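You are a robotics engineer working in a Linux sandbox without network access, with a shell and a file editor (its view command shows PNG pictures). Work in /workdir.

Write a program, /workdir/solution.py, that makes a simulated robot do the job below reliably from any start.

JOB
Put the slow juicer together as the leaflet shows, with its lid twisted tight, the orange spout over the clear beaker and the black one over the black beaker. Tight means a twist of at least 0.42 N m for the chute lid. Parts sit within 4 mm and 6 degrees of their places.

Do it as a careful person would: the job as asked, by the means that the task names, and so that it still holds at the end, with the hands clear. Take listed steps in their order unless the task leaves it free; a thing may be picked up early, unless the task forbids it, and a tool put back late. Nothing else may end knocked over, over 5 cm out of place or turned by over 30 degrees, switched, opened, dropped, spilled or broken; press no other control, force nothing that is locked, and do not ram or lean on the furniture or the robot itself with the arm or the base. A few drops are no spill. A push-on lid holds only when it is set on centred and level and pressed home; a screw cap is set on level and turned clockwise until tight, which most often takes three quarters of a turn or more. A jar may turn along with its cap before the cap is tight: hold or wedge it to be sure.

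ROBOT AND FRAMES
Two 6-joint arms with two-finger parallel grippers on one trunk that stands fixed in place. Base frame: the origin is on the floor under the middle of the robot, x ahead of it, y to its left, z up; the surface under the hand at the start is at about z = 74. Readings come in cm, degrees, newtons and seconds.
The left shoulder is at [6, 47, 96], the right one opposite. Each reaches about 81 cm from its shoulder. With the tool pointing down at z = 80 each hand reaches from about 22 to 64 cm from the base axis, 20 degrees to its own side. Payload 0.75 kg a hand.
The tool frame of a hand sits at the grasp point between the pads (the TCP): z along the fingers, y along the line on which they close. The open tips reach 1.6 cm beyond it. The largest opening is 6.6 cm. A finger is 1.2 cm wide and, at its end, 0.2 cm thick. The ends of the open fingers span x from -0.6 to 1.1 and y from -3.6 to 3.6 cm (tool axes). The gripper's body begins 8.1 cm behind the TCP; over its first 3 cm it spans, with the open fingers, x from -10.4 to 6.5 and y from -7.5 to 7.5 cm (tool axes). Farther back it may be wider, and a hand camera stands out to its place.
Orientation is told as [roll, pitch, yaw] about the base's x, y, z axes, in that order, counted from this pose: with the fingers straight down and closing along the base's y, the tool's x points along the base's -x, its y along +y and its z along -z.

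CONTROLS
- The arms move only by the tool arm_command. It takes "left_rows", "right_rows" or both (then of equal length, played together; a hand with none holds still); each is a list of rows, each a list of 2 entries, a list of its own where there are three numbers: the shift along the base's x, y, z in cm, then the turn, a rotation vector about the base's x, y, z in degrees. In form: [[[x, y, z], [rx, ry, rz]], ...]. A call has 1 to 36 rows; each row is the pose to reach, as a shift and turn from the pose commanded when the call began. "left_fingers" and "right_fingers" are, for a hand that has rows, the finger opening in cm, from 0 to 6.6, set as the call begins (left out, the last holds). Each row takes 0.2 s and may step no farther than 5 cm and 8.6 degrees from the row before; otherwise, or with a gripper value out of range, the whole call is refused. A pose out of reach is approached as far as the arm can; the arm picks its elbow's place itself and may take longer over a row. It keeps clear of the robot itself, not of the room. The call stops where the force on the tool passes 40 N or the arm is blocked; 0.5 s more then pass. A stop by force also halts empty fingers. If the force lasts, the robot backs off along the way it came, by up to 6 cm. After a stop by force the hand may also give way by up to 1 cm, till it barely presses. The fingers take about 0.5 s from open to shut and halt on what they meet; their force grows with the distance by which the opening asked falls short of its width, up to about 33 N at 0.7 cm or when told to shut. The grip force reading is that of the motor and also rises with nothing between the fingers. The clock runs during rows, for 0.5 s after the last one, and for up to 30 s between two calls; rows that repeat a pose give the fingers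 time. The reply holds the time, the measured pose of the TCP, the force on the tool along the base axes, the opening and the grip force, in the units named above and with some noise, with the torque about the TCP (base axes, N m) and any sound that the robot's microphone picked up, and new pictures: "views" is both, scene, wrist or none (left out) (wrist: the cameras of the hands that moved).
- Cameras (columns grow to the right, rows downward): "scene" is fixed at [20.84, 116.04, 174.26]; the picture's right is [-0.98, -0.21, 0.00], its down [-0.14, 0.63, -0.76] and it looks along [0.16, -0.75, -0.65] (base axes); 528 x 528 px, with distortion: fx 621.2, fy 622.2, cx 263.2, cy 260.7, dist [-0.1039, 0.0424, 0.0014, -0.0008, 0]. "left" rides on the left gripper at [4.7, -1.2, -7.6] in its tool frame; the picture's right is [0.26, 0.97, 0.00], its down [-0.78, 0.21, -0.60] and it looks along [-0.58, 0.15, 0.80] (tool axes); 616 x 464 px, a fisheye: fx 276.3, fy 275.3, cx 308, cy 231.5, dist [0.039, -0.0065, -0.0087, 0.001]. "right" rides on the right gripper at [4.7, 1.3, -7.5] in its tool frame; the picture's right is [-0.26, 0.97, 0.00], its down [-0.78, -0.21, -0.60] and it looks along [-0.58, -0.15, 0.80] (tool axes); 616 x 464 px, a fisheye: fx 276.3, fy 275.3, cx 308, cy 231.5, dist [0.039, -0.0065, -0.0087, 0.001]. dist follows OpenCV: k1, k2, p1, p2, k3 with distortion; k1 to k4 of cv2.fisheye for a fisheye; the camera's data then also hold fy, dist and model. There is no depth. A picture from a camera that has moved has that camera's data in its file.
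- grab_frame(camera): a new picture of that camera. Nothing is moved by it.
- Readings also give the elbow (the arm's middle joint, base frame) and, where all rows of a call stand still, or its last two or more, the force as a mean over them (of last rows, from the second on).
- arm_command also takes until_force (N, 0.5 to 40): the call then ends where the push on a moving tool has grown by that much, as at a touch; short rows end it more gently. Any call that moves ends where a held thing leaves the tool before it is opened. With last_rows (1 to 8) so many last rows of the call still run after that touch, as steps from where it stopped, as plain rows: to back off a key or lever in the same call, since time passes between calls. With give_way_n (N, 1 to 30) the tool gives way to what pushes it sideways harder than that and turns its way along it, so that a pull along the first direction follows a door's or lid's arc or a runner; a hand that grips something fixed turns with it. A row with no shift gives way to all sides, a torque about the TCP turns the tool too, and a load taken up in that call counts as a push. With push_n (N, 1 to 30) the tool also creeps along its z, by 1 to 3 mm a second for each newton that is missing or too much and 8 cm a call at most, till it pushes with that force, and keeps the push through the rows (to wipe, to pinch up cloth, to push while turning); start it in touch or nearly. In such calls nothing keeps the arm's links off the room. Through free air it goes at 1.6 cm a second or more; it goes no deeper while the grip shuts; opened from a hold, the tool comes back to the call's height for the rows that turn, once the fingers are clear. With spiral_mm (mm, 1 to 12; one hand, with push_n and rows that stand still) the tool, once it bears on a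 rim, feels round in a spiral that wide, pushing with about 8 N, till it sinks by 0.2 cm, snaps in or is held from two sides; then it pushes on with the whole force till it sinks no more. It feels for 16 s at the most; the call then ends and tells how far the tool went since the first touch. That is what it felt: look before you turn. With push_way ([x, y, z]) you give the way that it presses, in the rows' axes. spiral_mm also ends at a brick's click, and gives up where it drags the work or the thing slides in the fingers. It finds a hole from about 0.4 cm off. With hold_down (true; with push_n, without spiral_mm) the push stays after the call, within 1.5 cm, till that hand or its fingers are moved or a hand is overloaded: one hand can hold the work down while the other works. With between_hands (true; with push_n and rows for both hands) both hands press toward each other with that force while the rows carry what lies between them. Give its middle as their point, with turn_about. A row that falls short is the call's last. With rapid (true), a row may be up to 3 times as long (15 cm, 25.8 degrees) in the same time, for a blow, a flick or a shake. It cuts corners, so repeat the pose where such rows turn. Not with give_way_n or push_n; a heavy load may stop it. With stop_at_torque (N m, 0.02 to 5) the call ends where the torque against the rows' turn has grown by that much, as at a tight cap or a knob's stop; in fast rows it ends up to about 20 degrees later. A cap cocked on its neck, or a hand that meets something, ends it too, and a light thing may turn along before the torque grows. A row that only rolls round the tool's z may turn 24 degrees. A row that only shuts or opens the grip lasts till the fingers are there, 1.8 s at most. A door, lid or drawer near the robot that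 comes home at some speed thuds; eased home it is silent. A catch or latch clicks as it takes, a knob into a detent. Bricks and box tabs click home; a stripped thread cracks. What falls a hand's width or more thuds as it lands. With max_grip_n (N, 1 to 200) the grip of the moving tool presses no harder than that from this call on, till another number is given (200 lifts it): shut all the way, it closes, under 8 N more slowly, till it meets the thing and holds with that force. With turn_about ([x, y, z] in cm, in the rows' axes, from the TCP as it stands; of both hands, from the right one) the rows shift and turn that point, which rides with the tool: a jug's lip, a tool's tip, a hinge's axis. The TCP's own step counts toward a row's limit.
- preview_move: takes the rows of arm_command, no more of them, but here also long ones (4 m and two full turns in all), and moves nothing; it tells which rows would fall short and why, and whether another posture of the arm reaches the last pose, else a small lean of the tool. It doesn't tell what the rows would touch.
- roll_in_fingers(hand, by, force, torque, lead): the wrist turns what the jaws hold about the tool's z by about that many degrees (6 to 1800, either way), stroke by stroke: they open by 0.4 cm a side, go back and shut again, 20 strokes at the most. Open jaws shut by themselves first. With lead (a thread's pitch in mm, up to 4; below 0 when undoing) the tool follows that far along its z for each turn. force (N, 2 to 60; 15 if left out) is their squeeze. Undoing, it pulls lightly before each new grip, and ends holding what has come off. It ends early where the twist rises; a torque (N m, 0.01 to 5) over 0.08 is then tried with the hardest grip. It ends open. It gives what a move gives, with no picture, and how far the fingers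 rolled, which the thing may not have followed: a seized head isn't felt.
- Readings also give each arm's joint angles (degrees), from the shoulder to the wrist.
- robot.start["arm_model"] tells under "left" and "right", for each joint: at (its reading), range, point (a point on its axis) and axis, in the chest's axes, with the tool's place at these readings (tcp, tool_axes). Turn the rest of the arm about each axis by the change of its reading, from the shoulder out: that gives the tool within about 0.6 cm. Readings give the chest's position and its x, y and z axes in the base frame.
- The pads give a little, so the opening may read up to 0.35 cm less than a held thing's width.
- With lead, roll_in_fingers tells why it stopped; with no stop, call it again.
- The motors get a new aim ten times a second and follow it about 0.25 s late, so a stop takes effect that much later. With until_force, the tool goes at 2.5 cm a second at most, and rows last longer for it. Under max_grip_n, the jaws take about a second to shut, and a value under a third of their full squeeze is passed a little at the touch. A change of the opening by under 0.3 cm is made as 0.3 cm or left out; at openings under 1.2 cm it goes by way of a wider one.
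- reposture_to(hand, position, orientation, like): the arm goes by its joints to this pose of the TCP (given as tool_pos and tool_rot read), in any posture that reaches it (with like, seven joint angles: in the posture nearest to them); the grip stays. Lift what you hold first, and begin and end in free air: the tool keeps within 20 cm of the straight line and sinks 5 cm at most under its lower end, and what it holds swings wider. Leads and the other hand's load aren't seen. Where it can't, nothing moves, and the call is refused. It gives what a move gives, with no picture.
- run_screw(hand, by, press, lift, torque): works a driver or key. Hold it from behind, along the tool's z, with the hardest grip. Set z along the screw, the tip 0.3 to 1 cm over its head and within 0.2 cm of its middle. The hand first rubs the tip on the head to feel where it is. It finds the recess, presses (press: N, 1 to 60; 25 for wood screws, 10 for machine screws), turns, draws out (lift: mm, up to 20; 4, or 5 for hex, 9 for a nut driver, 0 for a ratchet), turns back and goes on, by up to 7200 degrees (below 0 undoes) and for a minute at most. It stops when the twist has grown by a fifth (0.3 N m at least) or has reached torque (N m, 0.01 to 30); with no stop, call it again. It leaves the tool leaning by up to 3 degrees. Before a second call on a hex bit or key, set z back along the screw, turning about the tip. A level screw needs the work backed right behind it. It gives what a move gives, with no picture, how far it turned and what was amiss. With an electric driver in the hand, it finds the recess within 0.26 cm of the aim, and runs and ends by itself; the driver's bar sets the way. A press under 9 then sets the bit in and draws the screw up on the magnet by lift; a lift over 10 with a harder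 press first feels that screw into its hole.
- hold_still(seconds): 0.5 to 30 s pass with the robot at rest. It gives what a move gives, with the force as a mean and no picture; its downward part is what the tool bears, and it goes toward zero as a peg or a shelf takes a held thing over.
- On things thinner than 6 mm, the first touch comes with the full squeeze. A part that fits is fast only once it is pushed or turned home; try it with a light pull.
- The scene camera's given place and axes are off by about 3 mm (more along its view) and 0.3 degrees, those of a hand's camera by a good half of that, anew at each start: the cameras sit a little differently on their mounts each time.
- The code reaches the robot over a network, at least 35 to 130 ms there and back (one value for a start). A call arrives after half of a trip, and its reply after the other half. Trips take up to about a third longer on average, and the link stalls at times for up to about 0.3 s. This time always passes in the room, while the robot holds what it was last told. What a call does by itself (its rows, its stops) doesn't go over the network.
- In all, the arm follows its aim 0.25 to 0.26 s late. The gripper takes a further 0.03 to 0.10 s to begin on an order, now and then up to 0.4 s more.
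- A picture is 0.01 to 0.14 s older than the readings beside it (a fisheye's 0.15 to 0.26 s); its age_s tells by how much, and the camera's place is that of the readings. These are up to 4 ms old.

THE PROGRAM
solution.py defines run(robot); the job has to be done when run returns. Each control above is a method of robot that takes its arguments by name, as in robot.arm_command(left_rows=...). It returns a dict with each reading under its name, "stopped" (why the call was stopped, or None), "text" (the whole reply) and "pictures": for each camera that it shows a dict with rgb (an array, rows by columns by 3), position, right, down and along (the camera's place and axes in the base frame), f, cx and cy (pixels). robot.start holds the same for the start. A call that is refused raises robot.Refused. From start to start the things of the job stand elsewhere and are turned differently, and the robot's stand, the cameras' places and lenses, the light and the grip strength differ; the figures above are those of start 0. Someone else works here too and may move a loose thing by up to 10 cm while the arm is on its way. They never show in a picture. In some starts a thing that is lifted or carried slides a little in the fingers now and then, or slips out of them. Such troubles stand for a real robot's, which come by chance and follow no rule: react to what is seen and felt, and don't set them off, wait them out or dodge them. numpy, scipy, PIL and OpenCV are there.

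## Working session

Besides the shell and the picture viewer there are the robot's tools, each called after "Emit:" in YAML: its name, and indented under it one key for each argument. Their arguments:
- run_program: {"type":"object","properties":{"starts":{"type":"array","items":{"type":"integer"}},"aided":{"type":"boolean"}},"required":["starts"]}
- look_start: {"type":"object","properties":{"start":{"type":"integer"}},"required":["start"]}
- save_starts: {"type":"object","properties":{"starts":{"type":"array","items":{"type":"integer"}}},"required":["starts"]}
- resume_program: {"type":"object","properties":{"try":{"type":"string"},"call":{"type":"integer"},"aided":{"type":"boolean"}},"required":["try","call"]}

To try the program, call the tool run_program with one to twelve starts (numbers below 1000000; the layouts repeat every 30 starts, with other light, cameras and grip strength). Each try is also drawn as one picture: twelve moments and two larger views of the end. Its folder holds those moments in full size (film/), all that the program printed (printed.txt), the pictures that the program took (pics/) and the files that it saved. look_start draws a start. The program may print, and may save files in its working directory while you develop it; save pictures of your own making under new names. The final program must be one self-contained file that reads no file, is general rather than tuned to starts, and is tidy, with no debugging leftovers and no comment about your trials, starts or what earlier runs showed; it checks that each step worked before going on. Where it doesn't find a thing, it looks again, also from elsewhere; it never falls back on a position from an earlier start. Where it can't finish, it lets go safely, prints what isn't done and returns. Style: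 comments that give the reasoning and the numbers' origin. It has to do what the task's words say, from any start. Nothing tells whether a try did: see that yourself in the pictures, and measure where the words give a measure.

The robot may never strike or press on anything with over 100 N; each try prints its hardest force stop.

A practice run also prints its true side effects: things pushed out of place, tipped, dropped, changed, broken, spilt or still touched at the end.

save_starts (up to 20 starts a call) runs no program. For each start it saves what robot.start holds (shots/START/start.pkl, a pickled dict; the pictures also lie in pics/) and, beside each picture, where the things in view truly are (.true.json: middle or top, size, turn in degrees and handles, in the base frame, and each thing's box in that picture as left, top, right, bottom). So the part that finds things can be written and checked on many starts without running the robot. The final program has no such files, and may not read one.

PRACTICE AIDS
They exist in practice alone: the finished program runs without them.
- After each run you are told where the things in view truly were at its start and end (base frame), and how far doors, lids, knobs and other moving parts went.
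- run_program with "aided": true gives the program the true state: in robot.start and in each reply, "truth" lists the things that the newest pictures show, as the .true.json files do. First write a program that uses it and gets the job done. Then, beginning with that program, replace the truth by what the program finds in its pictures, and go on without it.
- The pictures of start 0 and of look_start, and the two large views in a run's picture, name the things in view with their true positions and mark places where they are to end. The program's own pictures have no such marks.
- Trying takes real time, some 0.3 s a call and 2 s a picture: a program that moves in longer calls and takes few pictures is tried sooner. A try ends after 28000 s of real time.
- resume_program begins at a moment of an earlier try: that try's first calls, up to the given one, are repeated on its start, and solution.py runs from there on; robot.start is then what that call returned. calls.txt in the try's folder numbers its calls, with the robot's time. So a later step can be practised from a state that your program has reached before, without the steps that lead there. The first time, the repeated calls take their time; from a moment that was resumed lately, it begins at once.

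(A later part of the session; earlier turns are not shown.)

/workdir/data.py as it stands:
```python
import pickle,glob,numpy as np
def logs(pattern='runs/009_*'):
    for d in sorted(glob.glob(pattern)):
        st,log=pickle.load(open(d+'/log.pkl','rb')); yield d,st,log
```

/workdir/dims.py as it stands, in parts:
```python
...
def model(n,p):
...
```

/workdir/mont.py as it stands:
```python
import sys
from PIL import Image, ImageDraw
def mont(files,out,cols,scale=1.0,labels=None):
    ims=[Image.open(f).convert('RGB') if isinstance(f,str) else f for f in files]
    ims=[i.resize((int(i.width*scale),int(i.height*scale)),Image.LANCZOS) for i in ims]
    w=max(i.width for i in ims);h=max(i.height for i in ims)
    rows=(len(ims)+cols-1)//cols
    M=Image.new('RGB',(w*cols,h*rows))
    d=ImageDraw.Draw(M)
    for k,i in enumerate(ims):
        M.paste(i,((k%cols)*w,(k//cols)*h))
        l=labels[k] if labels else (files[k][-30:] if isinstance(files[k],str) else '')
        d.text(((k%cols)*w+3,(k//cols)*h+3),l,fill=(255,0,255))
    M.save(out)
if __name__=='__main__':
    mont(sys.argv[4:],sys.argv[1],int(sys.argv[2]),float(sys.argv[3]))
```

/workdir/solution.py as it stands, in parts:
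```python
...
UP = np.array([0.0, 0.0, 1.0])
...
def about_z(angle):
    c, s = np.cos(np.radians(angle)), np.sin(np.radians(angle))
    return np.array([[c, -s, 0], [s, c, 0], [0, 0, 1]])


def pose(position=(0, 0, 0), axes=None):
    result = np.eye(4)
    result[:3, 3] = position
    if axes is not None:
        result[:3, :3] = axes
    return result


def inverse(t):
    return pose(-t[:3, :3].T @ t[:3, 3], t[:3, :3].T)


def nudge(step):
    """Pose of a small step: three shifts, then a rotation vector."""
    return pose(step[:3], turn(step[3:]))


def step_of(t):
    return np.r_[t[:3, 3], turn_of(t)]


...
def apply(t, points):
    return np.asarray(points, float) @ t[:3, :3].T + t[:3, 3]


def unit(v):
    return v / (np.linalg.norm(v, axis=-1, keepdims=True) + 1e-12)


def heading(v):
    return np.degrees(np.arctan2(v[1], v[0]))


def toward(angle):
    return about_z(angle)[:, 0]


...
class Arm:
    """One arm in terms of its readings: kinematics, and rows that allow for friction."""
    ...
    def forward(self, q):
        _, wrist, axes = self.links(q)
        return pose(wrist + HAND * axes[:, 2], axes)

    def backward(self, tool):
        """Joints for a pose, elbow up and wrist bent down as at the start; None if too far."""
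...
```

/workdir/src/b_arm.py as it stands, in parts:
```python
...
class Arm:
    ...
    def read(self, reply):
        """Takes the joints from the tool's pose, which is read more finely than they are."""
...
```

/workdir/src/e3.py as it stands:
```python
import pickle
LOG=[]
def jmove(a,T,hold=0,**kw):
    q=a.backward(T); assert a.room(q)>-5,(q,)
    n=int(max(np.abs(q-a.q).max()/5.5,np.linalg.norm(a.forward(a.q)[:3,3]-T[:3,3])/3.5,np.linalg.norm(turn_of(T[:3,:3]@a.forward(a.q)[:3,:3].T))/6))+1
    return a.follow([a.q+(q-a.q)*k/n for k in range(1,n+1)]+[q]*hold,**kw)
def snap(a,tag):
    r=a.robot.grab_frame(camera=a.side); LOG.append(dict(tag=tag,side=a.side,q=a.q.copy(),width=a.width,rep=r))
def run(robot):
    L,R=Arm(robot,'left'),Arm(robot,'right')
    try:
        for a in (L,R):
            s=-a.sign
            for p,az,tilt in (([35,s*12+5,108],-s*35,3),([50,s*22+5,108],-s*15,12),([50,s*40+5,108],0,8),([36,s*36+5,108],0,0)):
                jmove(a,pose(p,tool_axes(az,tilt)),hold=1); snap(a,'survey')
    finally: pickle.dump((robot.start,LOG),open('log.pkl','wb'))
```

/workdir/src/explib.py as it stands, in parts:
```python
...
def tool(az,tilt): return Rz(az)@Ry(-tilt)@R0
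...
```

View /workdir/v/a.png

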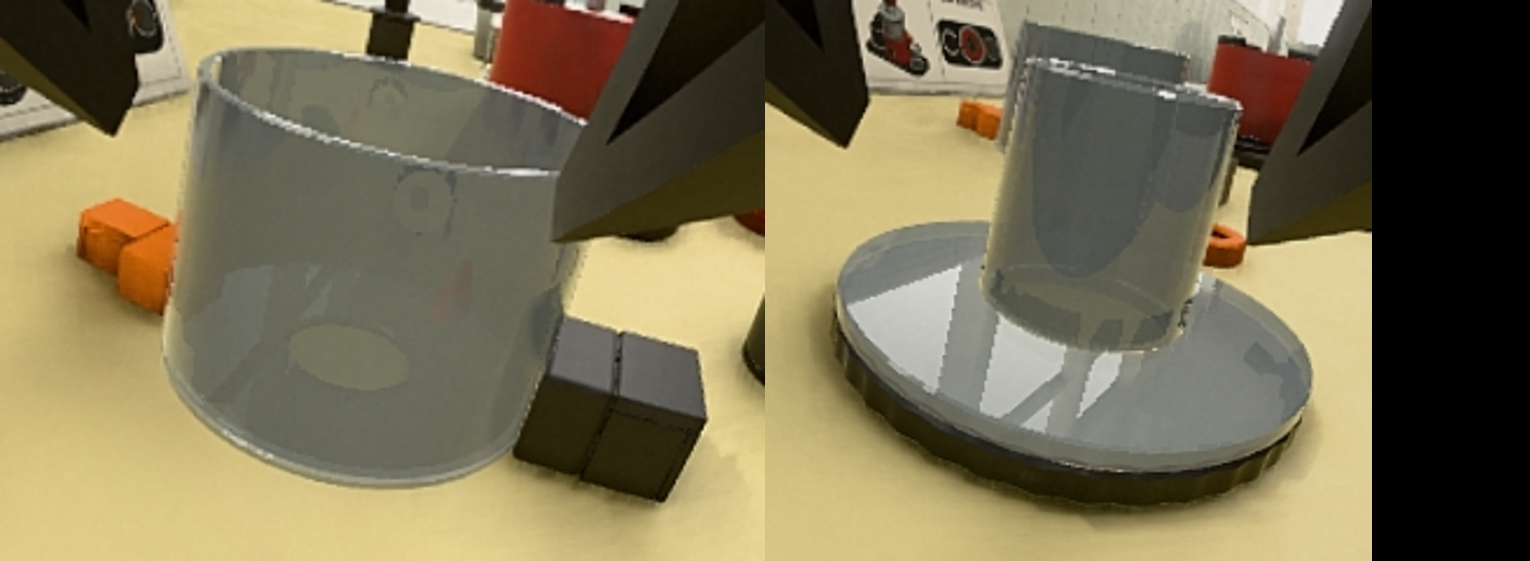

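```bash
cd /workdir; cat > src/c_shapes.py <<'EOF'


# ---------------------------------------------------------------- the parts' shapes

SPACING = 0.4  # between the points at which an edge is looked for
UNSEEN, OTHER, TOP, DARK, PALE, RED, ORANGE = range(7)  # colours; TOP is the table's


def circle(radius, height, count, first=0, last=360, middle=(0, 0)):
    a = np.radians(first + (last - first) * (np.arange(count) + 0.5) / count)
    return np.c_[middle[0] + radius * np.cos(a), middle[1] + radius * np.sin(a),
                 np.full(count, height)]


def ring(radius, height, first=0, last=360, middle=(0, 0)):
    """A round edge. A row of an edge holds a point, its tangent and two faces' normals."""
    count = int(np.radians(last - first) * max(radius / SPACING, 4))
    points = circle(radius, height, count, first, last, middle)
    return np.c_[points, circle(1, 0, count, first + 90, last + 90), np.zeros((count, 6))]


def line(begin, end, faces=(np.zeros(3), np.zeros(3))):
    way = np.subtract(end, begin, dtype=float)
    count = int(np.linalg.norm(way) / SPACING) + 1
    points = begin + way * ((np.arange(count) + 0.5) / count)[:, None]
    return np.c_[points, np.tile(np.r_[unit(way), faces[0], faces[1]], (count, 1))]


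def prism(corners, low, high):
    """Edges of an upright prism, its corners given anticlockwise."""
    corners = np.c_[corners, np.zeros(len(corners))]
    after = np.roll(corners, -1, axis=0)
    sides = unit(np.cross(after - corners, UP))
    edges = []
    for a, b, side, before in zip(corners, after, sides, np.roll(sides, 1, axis=0)):
        edges += [line(a + low * UP, b + low * UP, (side, -UP)),
                  line(a + high * UP, b + high * UP, (side, UP)),
                  line(a + low * UP, a + high * UP, (side, before))]
    return np.vstack(edges)


def block(near, far, half, low, high):
    return prism([(near, -half), (far, -half), (far, half), (near, half)], low, high)


class Shape:
    """A part in its own frame, whose origin is the middle of its underside.

    walls: lines of (radius, height) that, turned about the axis, hide what lies behind them
    edges: the edges that show well
    flanks: (radius, height, radius, height) of the walls whose outline shows well
    marks: (colour, points) by which it is told from the other parts
    """

    def __init__(self, walls, edges, flanks, marks):
        self.walls = np.array([[*a, *b] for wall in walls for a, b in zip(wall, wall[1:])])
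        self.edges = np.vstack(edges)
        self.flanks = flanks
        self.marks = marks
        self.radius = self.walls[:, [0, 2]].max()
        self.height = self.walls[:, [1, 3]].max()
        self.reach = np.hypot(self.edges[:, 0], self.edges[:, 1]).max()

    def outline(self, eye):
        """Points and tangents of the edges that may show from a place."""
        way = eye - self.edges[:, :3]
        facing = (way * self.edges[:, 6:9]).sum(1) * (way * self.edges[:, 9:]).sum(1)
        edges = [self.edges[facing <= 0]]
        for r1, z1, r2, z2 in self.flanks:
            grazing = (r1 + (r2 - r1) * (eye[2] - z1) / (z2 - z1)) / np.hypot(eye[0], eye[1])
            for side in (-1, 1) if abs(grazing) < 0.95 else ():
                out = toward(heading(eye) + side * np.degrees(np.arccos(grazing)))
                edges.append(line(r1 * out + z1 * UP, r2 * out + z2 * UP))
        edges = np.vstack(edges)
        return edges[:, :3], edges[:, 3:6]

    def hides(self, eye, points):
        """Which lines of sight pass through a wall (each a cone, or flat)."""
        r1, z1, r2, z2 = self.walls.T[:, :, None]
        length = np.linalg.norm(eye - points, axis=1)
        (x, y, z), (dx, dy, dz) = points.T, (eye - points).T / length
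        slope = (r2 - r1) / np.where(z2 == z1, 1e-5, z2 - z1)
        r, dr = r1 + slope * (z - z1), slope * dz
        a = dx * dx + dy * dy - dr * dr + 1e-12
        b = x * dx + y * dy - r * dr
        root = np.sqrt(np.maximum(b * b - a * (x * x + y * y - r * r), 0))
        hidden = np.zeros(len(points), bool)
        for t in ((root - b) / a, (-root - b) / a):
            share = (z + t * dz - z1) / np.where(z2 == z1, 1e-5, z2 - z1)
            hidden |= ((root > 0.01) & (t > 0.15) & (t < length)
                       & (share > 0) & (share < 1)).any(0)
        return hidden


def beaker(colour):
    return Shape([[(0, 0), (2.95, 0), (2.95, 6.6), (2.66, 6.6), (2.66, 0.3)]],
                 [ring(2.95, 0), ring(2.95, 6.6)], [(2.95, 0, 2.95, 6.6)],
                 [(colour, np.r_[circle(2.2, 0.6, 10), circle(2.2, 6.0, 10)])])


TRAY = np.vstack([circle(3.0, 0, 6, a - 9, a + 99, (x * 10.5, y * 3.25))[:, :2]
                  for a, x, y in ((0, 1, 1), (90, -1, 1), (180, -1, -1), (270, 1, -1))])
SEAT = 9.14  # from the base's axis to the middle of a beaker's seat
DECK = 9.58  # height of the base's top

# The sizes were measured on the parts. The base's x axis points to the juice beaker's seat,
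# and the chamber's along its orange spout.
SHAPES = {
    "base": Shape(
        [[(5.63, 1.0), (5.63, DECK), (0.68, DECK), (0.68, 13.1), (0.4, 13.5)]],
        [prism(TRAY, 0, 1.05), ring(5.63, 1.05), ring(5.63, DECK, -22, 22),
         ring(5.63, DECK, 158, 202), ring(5.63, 10.25, 30, 150), ring(5.63, 10.25, 210, 330),
         ring(5.63, DECK, 30, 150), ring(5.63, DECK, 210, 330)],
        [(5.63, 1.05, 5.63, DECK), (0.68, 10.8, 0.68, 13.0)],
        [(RED, np.r_[circle(4.2, DECK, 12), circle(2.5, DECK, 6)])]),
    "pulp beaker": beaker(DARK),
    "juice beaker": beaker(PALE),
    "seal": Shape(
        [[(0.8, 0), (1.55, 0), (1.55, 1.0), (0.8, 1.0), (0.8, 0)]],
        [ring(1.55, 0), ring(1.55, 1.0), ring(0.8, 1.0)], [(1.55, 0, 1.55, 1.0)],
        [(ORANGE, circle(1.2, 0.8, 12))]),
    "chamber": Shape(
        [[(1.66, 0), (5.05, 0), (5.05, 7.5), (4.76, 7.5), (4.76, 0.3), (1.66, 0.3)]],
        [ring(5.05, 0), ring(5.05, 7.5), ring(4.76, 7.5), ring(1.66, 0.3),
         block(4.9, 8.8, 0.9, 0.3, 2.0), block(-8.8, -4.9, 1.2, 0.3, 3.0)],
        [(5.05, 0, 5.05, 7.5)],
        [(PALE, np.r_[circle(4.2, 0.5, 12), circle(4.4, 3.5, 12)])]),
    "cage": Shape(
        [[(4.03, 0), (4.39, 0), (4.39, 0.65), (4.03, 0.65), (4.03, 0)],
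         [(4.15, 5.54), (4.55, 5.54), (4.55, 6.4), (4.15, 6.4), (4.15, 5.54)]],
        [ring(r, z) for r in (4.03, 4.39) for z in (0, 0.65)]
        + [ring(r, z) for r in (4.15, 4.55) for z in (5.54, 6.4)], [],
        [(PALE, np.r_[circle(4.2, 0.4, 12), circle(4.35, 6.1, 20)])]),
    "strainer": Shape(
        [[(1.66, 0), (3.29, 0), (3.8, 5.9), (4.05, 5.9), (4.05, 6.8), (3.73, 6.8),
          (3.1, 0.32), (1.66, 0.32)]],
        [ring(3.29, 0), ring(4.05, 5.9), ring(4.05, 6.8), ring(3.73, 6.8), ring(1.66, 0.32)],
        [(3.29, 0, 3.8, 5.9), (4.05, 5.9, 4.05, 6.8)],
        [(DARK, circle(3.6, 6.3, 20))]),
    "auger": Shape(
        [[(0, 0), (2.28, 0), (2.5, 2.5), (2.2, 4.5), (1.3, 6.24), (0.73, 6.24), (0.73, 7.7),
          (0, 7.7)]],
        [ring(2.28, 0), ring(0.73, 6.24), ring(0.73, 7.7)],
        [(0.73, 6.24, 0.73, 7.7), (2.28, 0, 2.5, 2.5), (2.5, 2.5, 2.2, 4.5)],
        [(ORANGE, np.r_[circle(1.9, 0.7, 10), circle(1.9, 3.5, 10), circle(0.3, 7, 3)])]),
    "lid": Shape(
        [[(2.13, 0.9), (5.55, 0), (5.55, 1.23), (2.4, 1.23), (2.4, 6.6), (2.13, 6.6),
          (2.13, 0.9)]],
        [ring(5.55, 0), ring(5.55, 1.23), ring(2.4, 1.23), ring(2.4, 6.6), ring(2.13, 6.6)],
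        [(5.55, 0, 5.55, 1.23), (2.4, 1.23, 2.4, 6.6)],
        [(PALE, np.r_[circle(4.8, 1.23, 16), circle(3.5, 1.23, 10)])]),
    "funnel": Shape(
        [[(2.5, 0), (2.85, 0), (2.85, 1.4), (4.65, 3.2), (4.65, 3.4), (4.36, 3.4),
          (2.59, 1.59), (2.15, 1.59), (2.5, 0)]],
        [ring(2.85, 0), ring(4.65, 3.4), ring(4.36, 3.4), ring(2.15, 1.59)],
        [(2.85, 0, 2.85, 1.4), (2.85, 1.4, 4.65, 3.2)],
        [(RED, circle(3.9, 3.0, 20))]),
    "pusher": Shape(
        [[(0, 0), (1.95, 0), (1.95, 4.9), (2.35, 4.9), (2.35, 5.3), (1.1, 5.3), (1.1, 6.9),
          (1.38, 6.9), (1.38, 7.8), (0, 7.8)]],
        [ring(1.95, 0), ring(2.35, 4.9), ring(2.35, 5.3), ring(1.38, 7.8)],
        [(1.95, 0, 1.95, 4.9), (1.1, 5.3, 1.1, 6.9), (1.38, 6.9, 1.38, 7.8)],
        [(DARK, np.r_[circle(1.4, 0.6, 8), circle(1.7, 5.1, 8), circle(0.7, 7.3, 4)])]),
}

# A finger, section by section from its tip (tool axes): z, x from, x to, how far its inner
# side lies behind the pad, and its thickness.
FINGER = np.array([[1.7, -0.1, 0.8, 0, 0.15], [-3.3, -2.0, 1.75, 0.25, 2.0],
                   [-4.4, -2.5, 2.6, 0.3, 2.3], [-5.5, -2.7, 2.8, 0.35, 2.4],
                   [-8.0, -2.2, 2.2, 0.6, 2.5]])


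def finger_sections(opening, side, levels):
    """The four corners of one finger's sections at these levels of the tool's z."""
    low, high, inset, thick = (np.interp(-levels, -FINGER[:, 0], c) for c in FINGER.T[1:])
    inner = opening / 2 + inset
    return np.stack([np.c_[x, side * y, levels] for x in (low, high)
                     for y in (inner, inner + thick)], axis=1)
EOF
cat > src/d_view.py <<'EOF'


# ---------------------------------------------------------------- pictures

BINS = 8  # edges are told apart by their direction, in steps of 180 / BINS degrees


def camera_pose(picture):
    u, _, vt = np.linalg.svd(np.array([picture["right"], picture["down"], picture["along"]]).T)
    return pose(picture["position"], u @ vt)


class View:
    """A picture of a hand's camera: its edges and colours, less what the fingers hide."""

    def __init__(self, picture, arm):
        self.arm = arm
        self.focus = np.array([picture["f"], picture["fy"]])
        self.middle = np.array([picture["cx"], picture["cy"]])
        self.bend = np.r_[picture["dist"][3::-1], 1]
        self.rgb = cv2.GaussianBlur(np.asarray(picture["rgb"], np.float32), (0, 0), 0.8)
        self.size = np.array(self.rgb.shape[1::-1])
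        self.free = self.find_free()
        self.gaps = self.find_edges()
        self.colours = None

    def project(self, points):
        """Pixels of points in the camera's frame, by OpenCV's fisheye model."""
        off = np.hypot(points[..., 0], points[..., 1]) + 1e-9
        angle = np.minimum(np.arctan2(off, points[..., 2]), 1.5)
        scale = angle * np.polyval(self.bend, angle * angle) / off
        return points[..., :2] * scale[..., None] * self.focus + self.middle

    def at(self, image, pixels, *layer):
        """An image's values at pixels; outside, those of its rim, which counts as hidden."""
        index = np.clip(pixels + 0.5, 0, self.size - 1).astype(int)
        return image[(*layer, index[..., 1], index[..., 0])]

    def find_free(self):
        free = np.zeros(self.rgb.shape[:2], np.uint8)
        cv2.circle(free, self.middle.astype(int).tolist(), int(self.size[0] / 2), 1, -1)
        free[[0, -1]] = free[:, [0, -1]] = 0
        for side in (-1, 1):
            sections = finger_sections(self.arm.width, side, np.linspace(1.7, -8, 20))
            corners = self.project(apply(inverse(self.arm.mount), sections)).astype(np.int32)
            for pair in zip(corners, corners[1:]):
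                cv2.fillConvexPoly(free, cv2.convexHull(np.vstack(pair)), 0)
        # The camera sits up to 2 mm off its given place, some 6 px at the fingers.
        return cv2.erode(free, cv2.getStructuringElement(cv2.MORPH_ELLIPSE, (15, 15))) > 0

    def find_edges(self):
        """For each direction, every pixel's distance to the nearest edge that runs so."""
        dx, dy = (cv2.Sobel(self.rgb, cv2.CV_32F, *d, scale=1 / 8) for d in ((1, 0), (0, 1)))
        xx, yy, xy = (dx * dx).sum(2), (dy * dy).sum(2), (dx * dy).sum(2)
        angle = 0.5 * np.arctan2(2 * xy, xx - yy)
        # Contrast is taken relative to brightness, so that edges in the shade count too.
        strength = np.sqrt(xx + yy) * 150 / (self.rgb.mean(2) + 60)
        self.faint = max(2.0, 2.5 * np.percentile(strength[self.free], 35))
        gx, gy = ((20 * strength * f(angle)).astype(np.int16) for f in (np.cos, np.sin))
        edge = (cv2.Canny(gx, gy, 20 * self.faint, 32 * self.faint, L2gradient=True) > 0)
        edge &= self.free
        step = angle * BINS / np.pi
        return np.array([cv2.distanceTransform(
            (~edge | (abs((step - k + BINS / 2) % BINS - BINS / 2) > 1)).astype(np.uint8),
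            cv2.DIST_L2, 3) for k in range(BINS)])

    def offsets(self, pixels, normals, reach):
        """How far along each normal the nearest edge lies, to a fraction of a pixel."""
        steps = np.arange(-reach - 1.5, reach + 1.6, 0.5)
        across = pixels[:, None] + steps[:, None] * normals[:, None]
        along = normals[:, None, ::-1] * [1, -1]
        strip = np.mean([cv2.remap(self.rgb, (across + k * along).astype(np.float32), None,
                                   cv2.INTER_LINEAR) for k in (-1.5, 0, 1.5)], axis=0)
        slope = np.linalg.norm(strip[:, 4:] - strip[:, :-4], axis=2) / 2
        before, here, after = slope[:, :-2], slope[:, 1:-1], slope[:, 2:]
        contrast = here * 150 / (strip[:, 3:-3].mean(2) + 60) / self.faint
        peak = (here >= before) & (here > after) & (contrast > 0.8)
        worth = peak * np.minimum(contrast, 4) * np.exp(-(steps[3:-3] / reach) ** 2)
        best = np.arange(len(pixels)), worth.argmax(1)
        fine = (before - after)[best] / np.minimum((before + after - 2 * here)[best], -1e-6)
        return np.where(peak.any(1), steps[3:-3][best[1]] + fine / 4, np.inf)

    def find_colours(self, table):
        """Names each pixel's colour. Cast and brightness differ from camera to camera, so all
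        is taken relative to the yellow top, of which these are points in the camera's frame."""
        pixels = self.project(table)
        seen = self.at(self.rgb, pixels)[self.at(self.free, pixels)]
        yellow = seen[(seen[:, :2].min(1) > 1.1 * seen[:, 2]) & (seen[:, 1] > 0.7 * seen[:, 0])
                      & (seen[:, 1] > 70)]
        top = np.median(yellow, axis=0) if len(yellow) > 20 else np.array([190, 180, 120])
        red, green, blue = np.moveaxis((self.rgb + 10) / (top + 10), 2, 0)
        warm, cold = np.log(red / green), np.log(blue / green)
        self.colours = np.select(
            [~self.free, (warm > 0.55) & (cold > -0.12), (warm > 0.2) & (cold < -0.12),
             np.maximum(red, green) < 0.42, (cold > 0.11) & (warm < 0.15),
             (abs(warm) < 0.15) & (cold > -0.3)],
            [UNSEEN, RED, ORANGE, DARK, PALE, TOP], OTHER)


class Match:
    """A part's edges fitted to a picture, from a guess of its pose in the camera's frame.

    step: from the guess to the fitted pose; weight: the inverse of its covariance;
    share: how many of the edges that should show were found; count: how many should.
    """

    def __init__(self, view, shape, guess, spread, others=()):
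        self.view, self.shape, self.guess = view, shape, guess
        self.others = [(other, inverse(place)) for other, place in others]
        self.prior = np.linalg.inv(spread)
        self.step, self.weight = np.zeros(6), np.zeros((6, 6))
        self.share = self.count = self.shown = 0
        if self.search(np.linalg.cholesky(spread)):
            self.refine()
        self.pose = guess @ nudge(self.step)

    def sample(self):
        """Pixels and normals of the edges in sight, and how the pixels move with the step."""
        place = self.guess @ nudge(self.step)
        eye = inverse(place)[:3, 3]
        points, tangents = self.shape.outline(eye)
        own = ~self.shape.hides(eye, points)
        points, tangents = points[own], tangents[own]
        seen = apply(place, points)
        pixels = self.view.project(seen)
        keep = self.view.at(self.view.free, pixels)
        for other, back in self.others:
            keep[keep] = ~other.hides(back[:3, 3], apply(back, seen[keep]))
        self.count, self.shown = keep.sum(), keep.mean()
        points, tangents, pixels = points[keep], tangents[keep], pixels[keep]
        way = unit(self.view.project(apply(place, points + 0.01 * tangents)) - pixels)
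        moves = [self.view.project(apply(self.guess @ nudge(self.step + small), points)) - pixels
                 for small in 0.01 * np.eye(6)]
        return pixels, way[:, ::-1] * [1, -1], np.stack(moves, axis=2) / 0.01

    def search(self, root):
        """Tries many poses, then more around the best, each round finer than the last."""
        dice = np.random.default_rng(0)
        kept = np.zeros((1, 6))
        for scale in (1.3, 0.6, 0.3, 0.15, 0.07):
            pixels, normals, moves = self.sample()
            if self.count < 12:
                return False
            few = slice(None, None, self.count // 120 + 1)
            pixels, normals, moves = pixels[few], normals[few], moves[few]
            bins = np.round(np.arctan2(normals[:, 1], normals[:, 0]) * BINS / np.pi).astype(int)
            slack = np.sqrt(((np.einsum("ni,nij->nj", normals, moves) @ root) ** 2).sum(1).mean())
            slack = np.clip(0.35 * scale * slack, 1.2, 8)
            tries = np.r_[kept, kept[dice.integers(len(kept), size=700)]
                          + scale * dice.standard_normal((700, 6)) @ root.T]
            moved = pixels + ((tries - self.step) @ moves.reshape(-1, 6).T).reshape(
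                len(tries), -1, 2)
            gaps = self.view.at(self.view.gaps, moved, bins % BINS)
            # A full match is worth about as much as a step of ten standard deviations.
            worth = (50 * (1 / (1 + (gaps / slack) ** 2)).mean(1)
                     - 0.5 * ((tries @ self.prior) * tries).sum(1))
            kept = tries[np.argsort(-worth)[:int(6 + 20 * scale)]]
            self.step = kept[0]
        return True

    def refine(self):
        """Gauss-Newton steps on the edges' distances; those far off count for little."""
        for reach in (4, 3, 2.5, 2):
            pixels, normals, moves = self.sample()
            if self.count < 12:
                self.share = 0
                return
            offsets = self.view.offsets(pixels, normals, reach)
            self.share = np.mean(abs(offsets) < 1.5)
            found = np.isfinite(offsets)
            rows, offsets = np.einsum("ni,nij->nj", normals, moves)[found], offsets[found]
            # Neighbouring points err alike, so each is given a standard deviation of 1.5 px.
            weighted = rows.T / (1 + (2.5 * offsets / reach) ** 2) / 1.5**2
            self.weight = weighted @ rows
            self.pull = weighted @ offsets + self.weight @ self.step
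            self.step = np.linalg.solve(self.weight + self.prior, self.pull)
EOF
cat > src/e_world.py <<'EOF'


# ---------------------------------------------------------------- where things are

TABLE = 74.0
FLAT = np.array([0, 0, 0.03, 0.2, 0.2, 0])  # how truly a part stands on the table


class Thing:
    """A part. Its pose is kept relative to its holder: an arm, the base, or None (the room)."""

    def __init__(self, name, slot):
        self.name, self.shape, self.slot = name, SHAPES[name], slot
        self.holder = self.local = None
        self.keyed = name in ("base", "chamber")  # for the rest, any turn is the same


class World:
    """A Kalman filter over the parts' poses and the arms' errors.

    The hands truly lie degrees away from where they are read, nearly as if each joint had a
    fixed offset. Every fitted part tells of these offsets, and of its camera's mounting.
    """

    def __init__(self, arms):
        self.arms = arms
        slots = (slice(k, k + 6) for k in itertools.count(0, 6))
        self.joints = {arm: next(slots) for arm in arms}
        self.mounts = {arm: next(slots) for arm in arms}
        self.things = {name: Thing(name, next(slots)) for name in SHAPES}
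        self.mean = np.zeros(next(slots).start)
        self.cover = np.zeros((len(self.mean),) * 2)
        self.last = {arm: arm.q for arm in arms}
        for arm in arms:
            self.loosen(self.joints[arm], [1.2, 1.0, 1.2, 3.0, 2.5, 2.5])
            self.loosen(self.mounts[arm], [0.12, 0.12, 0.15, 0.2, 0.2, 0.2])

    def loosen(self, slot, deviations):
        self.cover[slot, slot] += np.diag(np.square(deviations))

    def put(self, thing, place, deviations, holder=None):
        """Forgets where a thing was and takes it to be at this pose."""
        thing.holder = holder
        thing.local = inverse(self.frame(holder)) @ place
        self.mean[thing.slot] = self.cover[thing.slot] = self.cover[:, thing.slot] = 0
        self.loosen(thing.slot, deviations)

    def frame(self, what, mean=None):
        """The true pose of a thing or of an arm's tool."""
        mean = self.mean if mean is None else mean
        if what is None:
            return np.eye(4)
        if what in self.joints:
            return what.forward(what.q + mean[self.joints[what]])
        return self.frame(what.holder, mean) @ what.local @ nudge(mean[what.slot])

    def camera(self, arm, mean=None):
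        mean = self.mean if mean is None else mean
        return self.frame(arm, mean) @ arm.mount @ nudge(mean[self.mounts[arm]])

    def joints_for(self, arm, tool):
        """The readings at which the tool truly has this pose, or None."""
        q = arm.backward(tool)
        return None if q is None else q - self.mean[self.joints[arm]]

    def known(self):
        return [thing for thing in self.things.values() if thing.local is not None]

    def drift(self, arm):
        """The offsets change a little with the posture: some 0.3 degrees over a long move."""
        travel = np.abs(arm.q - self.last[arm]).max()
        self.loosen(self.joints[arm], np.full(6, 0.02 + 0.03 * np.sqrt(travel)))
        self.last[arm] = arm.q

    def expect(self, arm, thing):
        """A thing's pose before a camera, and how it changes with the filter's state."""
        def seen(mean):
            return inverse(self.camera(arm, mean)) @ self.frame(thing, mean)

        guess = seen(self.mean)
        slots, link = [self.mounts[arm], self.joints[arm]], thing
        while isinstance(link, Thing):
            slots, link = slots + [link.slot], link.holder
        change = np.zeros((6, len(self.mean)))
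        for k in np.r_[tuple(slots)]:
            mean = self.mean.copy()
            mean[k] += 0.01
            change[:, k] = step_of(inverse(guess) @ seen(mean)) / 0.01
        return guess, change

    def in_the_way(self, arm, thing, guess):
        """The other things that may hide some of it, with their poses before the camera."""
        def bearing(shape, place):
            middle = apply(place, UP * shape.height / 2)
            size = np.hypot(shape.reach, shape.height / 2) / np.linalg.norm(middle)
            return unit(middle), np.arcsin(min(size, 1))

        back, others = inverse(self.camera(arm)), []
        way, size = bearing(thing.shape, guess)
        for other in self.known():
            place = back @ self.frame(other)
            other_way, other_size = bearing(other.shape, place)
            if other is not thing and np.arccos(min(way @ other_way, 1)) < size + other_size:
                others.append((other.shape, place))
        return others

    def match(self, view, thing, spread=None):
        """Fits a thing where the filter expects it, within its doubt or the given spread."""
        guess, change = self.expect(view.arm, thing)
        if spread is None:
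            spread = change @ self.cover @ change.T + self.noise(thing, guess)
        if not thing.keyed:
            spread = spread.copy()
            spread[5] = spread[:, 5] = 0
            spread[5, 5] = 1e-4
        match = Match(view, thing.shape, guess, spread, self.in_the_way(view.arm, thing, guess))
        match.change = change
        return match

    @staticmethod
    def noise(thing, guess):
        """What a fit is off by at best: half a pixel sideways, and in range what half a pixel
        makes of the part's apparent size (the lens has some 276 px to the radian)."""
        eye = inverse(guess)[:3, 3] - UP * thing.shape.height / 2
        pixel = np.linalg.norm(eye) / 276
        noise = np.diag(np.square([0.02 + pixel / 2] * 3 + [0.3 + 25 * pixel / thing.shape.reach] * 3))
        noise[:3, :3] += np.outer(eye, eye) * (pixel / 2 / thing.shape.reach) ** 2
        return noise

    def learn(self, thing, match):
        """The filter's update, in information form since a fit may leave some ways open."""
        change = match.change
        spread = change @ self.cover @ change.T + self.noise(thing, match.guess)
        gain = self.cover @ change.T @ np.linalg.inv(np.eye(6) + match.weight @ spread)
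        self.mean = self.mean + gain @ match.pull
        cover = self.cover - gain @ match.weight @ change @ self.cover
        self.cover = (cover + cover.T) / 2
EOF
cat > build.sh <<'EOF'
#!/bin/bash
# build.sh [extra files]  -> solution.py ; lib.py = without extras
cd /workdir; cat src/[a-z]_*.py > lib.py; cat lib.py "$@" > solution.py
EOF
chmod +x build.sh; rm src/c_cam.py; ./build.sh src/e3.py
cat > dev.py <<'EOF'
import pickle,glob,time,sys,numpy as np,cv2
from PIL import Image
from lib import *
from mont import mont
np.set_printoptions(precision=2,suppress=True,linewidth=200,floatmode='fixed')
TN={'juice beaker':'juice beaker','pulp beaker':'pulp beaker','seal':'shaft seal','chamber':'juicing chamber','cage':'wiper cage','strainer':'strainer cone','auger':'auger','funnel':'feed funnel','pusher':'food pusher','lid':'chute lid','base':'slow juicer base'}
class Fake:
    def __init__(s,st): s.start=st
def truth_of(st,log):
    T={t['name']:t for t in st.get('truth',[])}
    for e in log:
        for t in e['rep'].get('truth',[]): T.setdefault(t['name'],t)
    return {n:pose(np.r_[T[m]['centre'][:2],74],about_z(T[m]['yaw'])) for n,m in TN.items() if m in T}
def draw(view,items,S=2,crop=True,pad=14,gamma=.75):
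    im=cv2.resize(view.rgb,None,fx=S,fy=S,interpolation=cv2.INTER_CUBIC).clip(0,255); im=(255*(im/255.)**gamma).astype(np.uint8); U=[]
    for m in items:
        px,n,_=m.sample()
        if len(px)==0: continue
        off=view.offsets(px,n,2); U.append(px)
        for u,o in zip(px,off): cv2.circle(im,(int((u[0]+.5)*S*16-8),int((u[1]+.5)*S*16-8)),14,(0,255,255) if abs(o)<1.5 else (255,0,255),-1,cv2.LINE_AA,4)
    if crop and U:
        U=np.vstack(U); lo=np.maximum(U.min(0)-pad,0).astype(int)*S; hi=(U.max(0)+pad).astype(int)*S; im=im[lo[1]:hi[1],lo[0]:hi[0]]
    return Image.fromarray(im[::-1,::-1])
def fit_size(im,n):
    k=n/max(im.size); return im.resize((max(1,int(im.width*k)),max(1,int(im.height*k))),Image.LANCZOS)
PAL=np.array([(60,0,60),(0,160,0),(240,230,150),(0,0,0),(120,180,255),(255,0,0),(255,140,0)],np.uint8)
EOF
cat > t1.py <<'EOF'
from dev import *
from data import logs
ims=[]
GRID=np.array([[x,y,TABLE] for x in np.arange(22,76,2.) for y in np.arange(-56,70,2.)])
for k,(d,st,log) in enumerate(logs()):
    if k not in (1,2,4,9): continue
    arms={s:Arm(Fake(st),s) for s in('left','right')}; W=World(list(arms.values()))
    for e in (log[0],log[6]):
        a=arms[e['side']]; a.q=e['q']; t=time.time(); v=View(e['rep']['pictures'][a.side],a); t1=time.time()
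        v.find_colours(apply(inverse(W.camera(a)),GRID)); print(t1-t,time.time()-t1,v.faint)
        im=PAL[v.colours].copy(); E=(v.gaps.min(0)==0); im[E]=(255,255,255); ims.append(Image.fromarray(im[:280,30:590]))
mont(ims,'v/a.png',3,.95,labels=['']*20)
EOF
python t1.py
```

```text
0.07168793678283691 0.004251956939697266 3.0118585
0.0635983943939209 0.0037665367126464844 2.0
0.06217145919799805 0.0038611888885498047 2.1165822
0.055296897888183594 0.003610849380493164 2.0
0.0604093074798584 0.003850221633911133 2.0
0.05784797668457031 0.003547191619873047 2.5206974
0.055288076400756836 0.003923177719116211 2.3578022
0.05592489242553711 0.0037086009979248047 2.0
```

View /workdir/v/a.png

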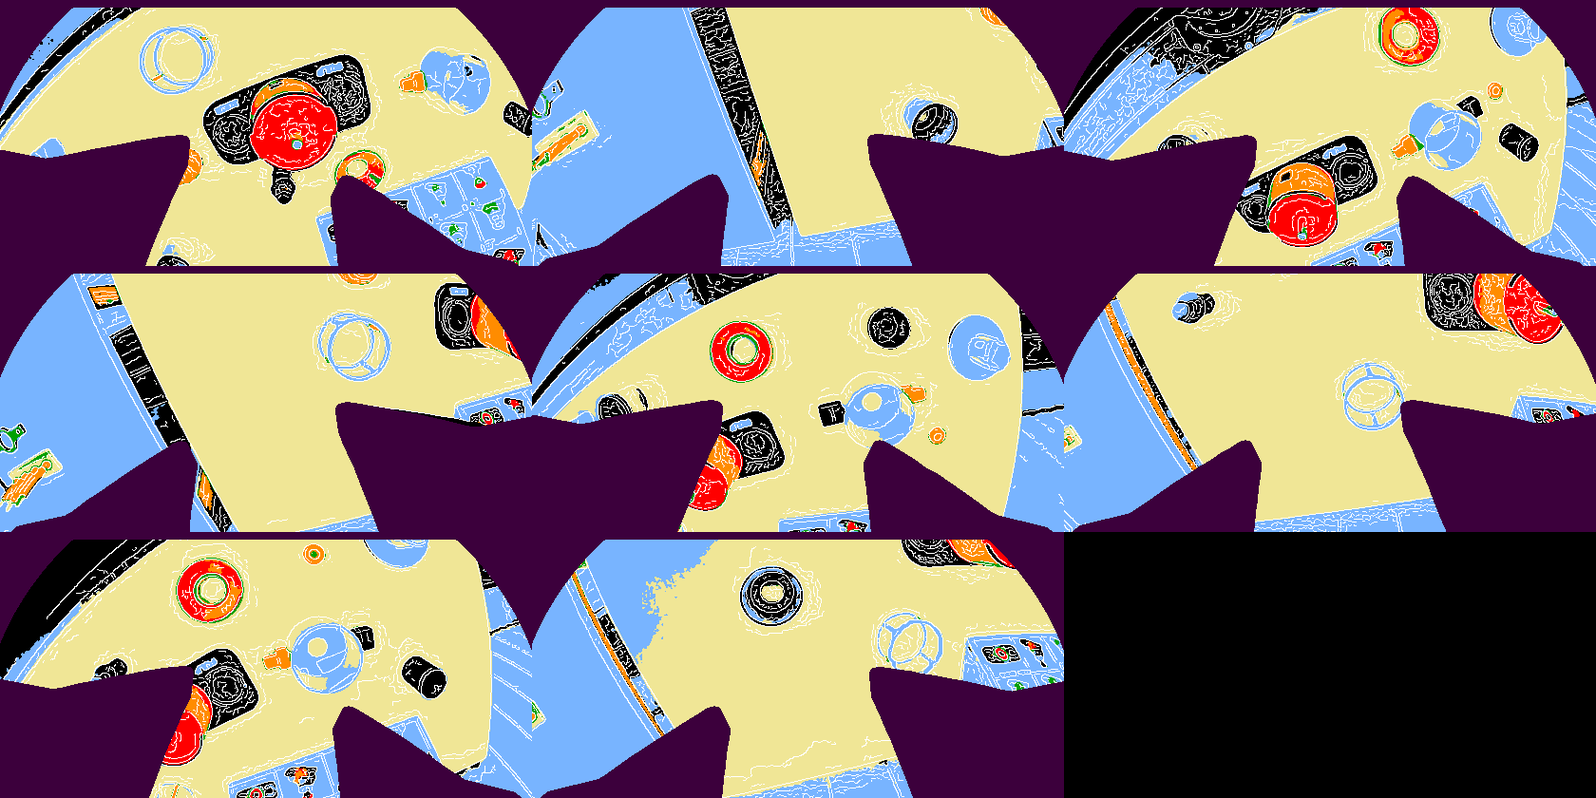

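```bash
cd /workdir; python - <<'EOF'
import re
s=open('src/d_view.py').read()
s=s.replace("""        strength = np.sqrt(xx + yy) * 150 / (self.rgb.mean(2) + 60)
        self.faint = max(2.0, 2.5 * np.percentile(strength[self.free], 35))""","""        strength = np.sqrt(xx + yy) * 250 / (self.rgb.mean(2) + 120)
        self.faint = max(3.5, 3.5 * np.percentile(strength[self.free], 35))""")
s=s.replace("contrast = here * 150 / (strip[:, 3:-3].mean(2) + 60) / self.faint","contrast = here * 250 / (strip[:, 3:-3].mean(2) + 120) / self.faint")
a=s.index("    def find_colours"); b=s.index("class Match")
s=s[:a]+'''    def find_colours(self):
        """Names each pixel's colour. Cast and brightness differ from camera to camera and
        across a picture, so all is taken relative to the yellow of the table near by."""
        small = self.rgb[::4, ::4]
        red, green, blue = np.moveaxis(small, 2, 0)
        yellow = (self.free[::4, ::4] & (np.minimum(red, green) > 1.12 * blue)
                  & (green > 0.75 * red)) * (green / 255) ** 4
        sums = cv2.GaussianBlur(np.dstack([small, np.ones_like(red)]) * yellow[..., None],
                                (0, 0), 10)
        sums += 0.02 * sums.mean((0, 1)) + 1e-6 * np.float32([190, 180, 120, 1])
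        top = cv2.resize(sums[..., :3] / sums[..., 3:], self.size)
        red, green, blue = np.moveaxis((self.rgb + 10) / (top + 10), 2, 0)
        warm, cold = np.log(red / green), np.log(blue / green)
        self.feat = np.dstack([warm, cold, green])
        self.colours = np.select(
            [~self.free, (warm > 0.55) & (cold > -0.12), (warm > 0.2) & (cold < -0.12),
             np.maximum(red, green) < 0.42, (cold > 0.11) & (warm < 0.15),
             (abs(warm) < 0.15) & (cold > -0.3)],
            [UNSEEN, RED, ORANGE, DARK, PALE, TOP], OTHER)


'''+s[b:]
open('src/d_view.py','w').write(s)
EOF
./build.sh src/e3.py
cat > t2.py <<'EOF'
from dev import *
from data import logs
IM={n:[] for n in SHAPES}; F={n:[] for n in list(SHAPES)+['top']}; SH={n:[] for n in SHAPES}; tt=0;nn=0
for k,(d,st,log) in enumerate(logs()):
    arms={s:Arm(Fake(st),s) for s in('left','right')}; W=World(list(arms.values())); T=truth_of(st,log)
    for n in T: W.put(W.things[n],T[n],[.05,.05,.03,.1,.1,.5])
    for e in log:
        a=arms[e['side']]; a.q=e['q']; W.drift(a); v=View(e['rep']['pictures'][a.side],a); v.find_colours()
        for th in sorted(W.known(),key=lambda t:-t.shape.reach):
            t=time.time(); m=W.match(v,th); tt+=time.time()-t; nn+=1
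            if m.shown>.6 and m.count>20:
                SH[th.name].append(m.share)
                if m.share>.5: 
                    W.learn(th,m); px=v.project(apply(m.pose,th.shape.marks[0][1])); F[th.name].append(v.at(v.feat,px)[v.at(v.free,px)])
                IM[th.name].append((fit_size(draw(v,[m],S=3,pad=5),130),'%.2f'%m.share))
    print(d,*[W.mean[W.joints[a]] for a in W.arms])
print(tt/nn)
for n in SH: print(n,len(SH[n]),np.percentile(SH[n],[0,10,50,90]),*np.percentile(np.vstack(F[n]),[5,25,50,75,95],axis=0).T)
ims=[];lab=[]
for n in SHAPES:
    L=sorted(IM[n],key=lambda x:x[1]); L=[L[int(i)] for i in np.linspace(0,1,12)**2*(len(L)-1)]; ims+=[x[0] for x in L]; lab+=[x[1] for x in L]
mont(ims,'v/a.png',12,1,labels=lab)
EOF
python t2.py
```

```text
runs/009_start30 [ 0.06  0.18 -0.34 -0.91  1.44 -0.90] [ 1.38  0.51 -0.60 -3.15  0.59  0.66]
runs/009_start31 [ 1.01 -0.30 -0.62 -1.84  0.02 -1.41] [ 0.29  0.03 -0.19 -0.55  0.91 -1.40]
runs/009_start32 [ 1.40  0.53 -1.08 -4.25  2.93 -3.23] [-1.18  0.30 -0.71  1.68  1.92  0.06]
runs/009_start33 [ 0.66  0.89 -1.33 -2.28  2.50  3.07] [ 0.53  0.43 -0.25 -1.92  0.92 -1.79]
runs/009_start34 [-1.80 -0.14 -0.63  4.23  0.87 -0.50] [ 0.51 -0.04 -0.60 -1.27  0.66 -2.63]
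runs/009_start35 [ 0.99 -0.42  0.17 -2.08 -1.75  1.10] [ 0.13  0.51 -0.37 -1.07  0.28  2.21]
runs/009_start36 [-0.03 -0.48 -0.03 -0.97 -0.49  2.37] [-0.11 -0.72  0.25  1.62 -0.73 -2.79]
runs/009_start37 [ 1.49  0.20 -0.33 -4.68 -0.16  1.98] [-0.70 -0.56  0.25  2.10 -0.10  0.74]
runs/009_start38 [-0.30  0.63 -0.37  0.40  1.07  0.88] [ 0.03  0.37 -0.92 -0.61  1.92 -3.02]
runs/009_start39 [-0.06  0.20 -1.01 -0.49  3.02 -6.75] [-1.12  0.05 -0.70  2.74  1.94  0.16]
0.009492397850210017
base 39 [0.80 0.85 0.89 0.94] [0.47 0.87 1.08 1.21 1.35] [-0.01  0.16  0.23  0.33  0.47] [0.17 0.20 0.23 0.29 0.44]
pulp beaker 37 [0.82 0.92 0.98 1.00] [-0.15 -0.08 -0.03  0.03  0.08] [-0.58 -0.36  0.27  0.38  0.51] [0.05 0.06 0.10 0.24 0.36]
juice beaker 25 [0.72 0.89 0.95 0.99] [-0.15 -0.11 -0.08 -0.06 -0.03] [0.06 0.14 0.19 0.23 0.31] [0.76 0.84 0.90 0.97 1.08]
seal 30 [0.83 0.93 1.00 1.00] [0.43 0.48 0.50 0.52 0.53] [-1.04 -0.90 -0.75 -0.61 -0.35] [0.55 0.59 0.62 0.63 0.66]
chamber 38 [0.70 0.76 0.80 0.87] [-0.12 -0.09 -0.06 -0.03  0.07] [-0.00  0.08  0.19  0.26  0.33] [0.45 0.54 0.62 0.73 0.87]
cage 35 [0.83 0.84 0.89 0.92] [-0.06 -0.04 -0.03 -0.02  0.01] [0.06 0.16 0.20 0.23 0.26] [0.63 0.86 1.00 1.09 1.17]
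strainer 32 [0.76 0.80 0.87 0.94] [-0.13 -0.09 -0.05 -0.02  0.04] [-0.00  0.15  0.25  0.32  0.39] [0.15 0.22 0.28 0.36 0.49]
auger 26 [0.68 0.76 0.84 0.93] [0.32 0.36 0.38 0.41 0.44] [-1.18 -0.93 -0.72 -0.51 -0.21] [0.24 0.31 0.36 0.40 0.48]
lid 21 [0.81 0.85 0.91 0.95] [-0.15 -0.14 -0.13 -0.11 -0.07] [0.20 0.32 0.34 0.36 0.40] [0.52 0.56 0.59 0.71 0.77]
funnel 29 [0.64 0.67 0.86 0.96] [0.73 1.19 1.39 1.50 1.63] [-0.34 -0.19 -0.07  0.06  0.33] [0.12 0.14 0.16 0.20 0.34]
pusher 30 [0.86 0.90 0.94 0.96] [-0.20 -0.08 -0.05  0.03  0.08] [-0.65 -0.02  0.31  0.37  0.50] [0.13 0.19 0.24 0.29 0.40]
```

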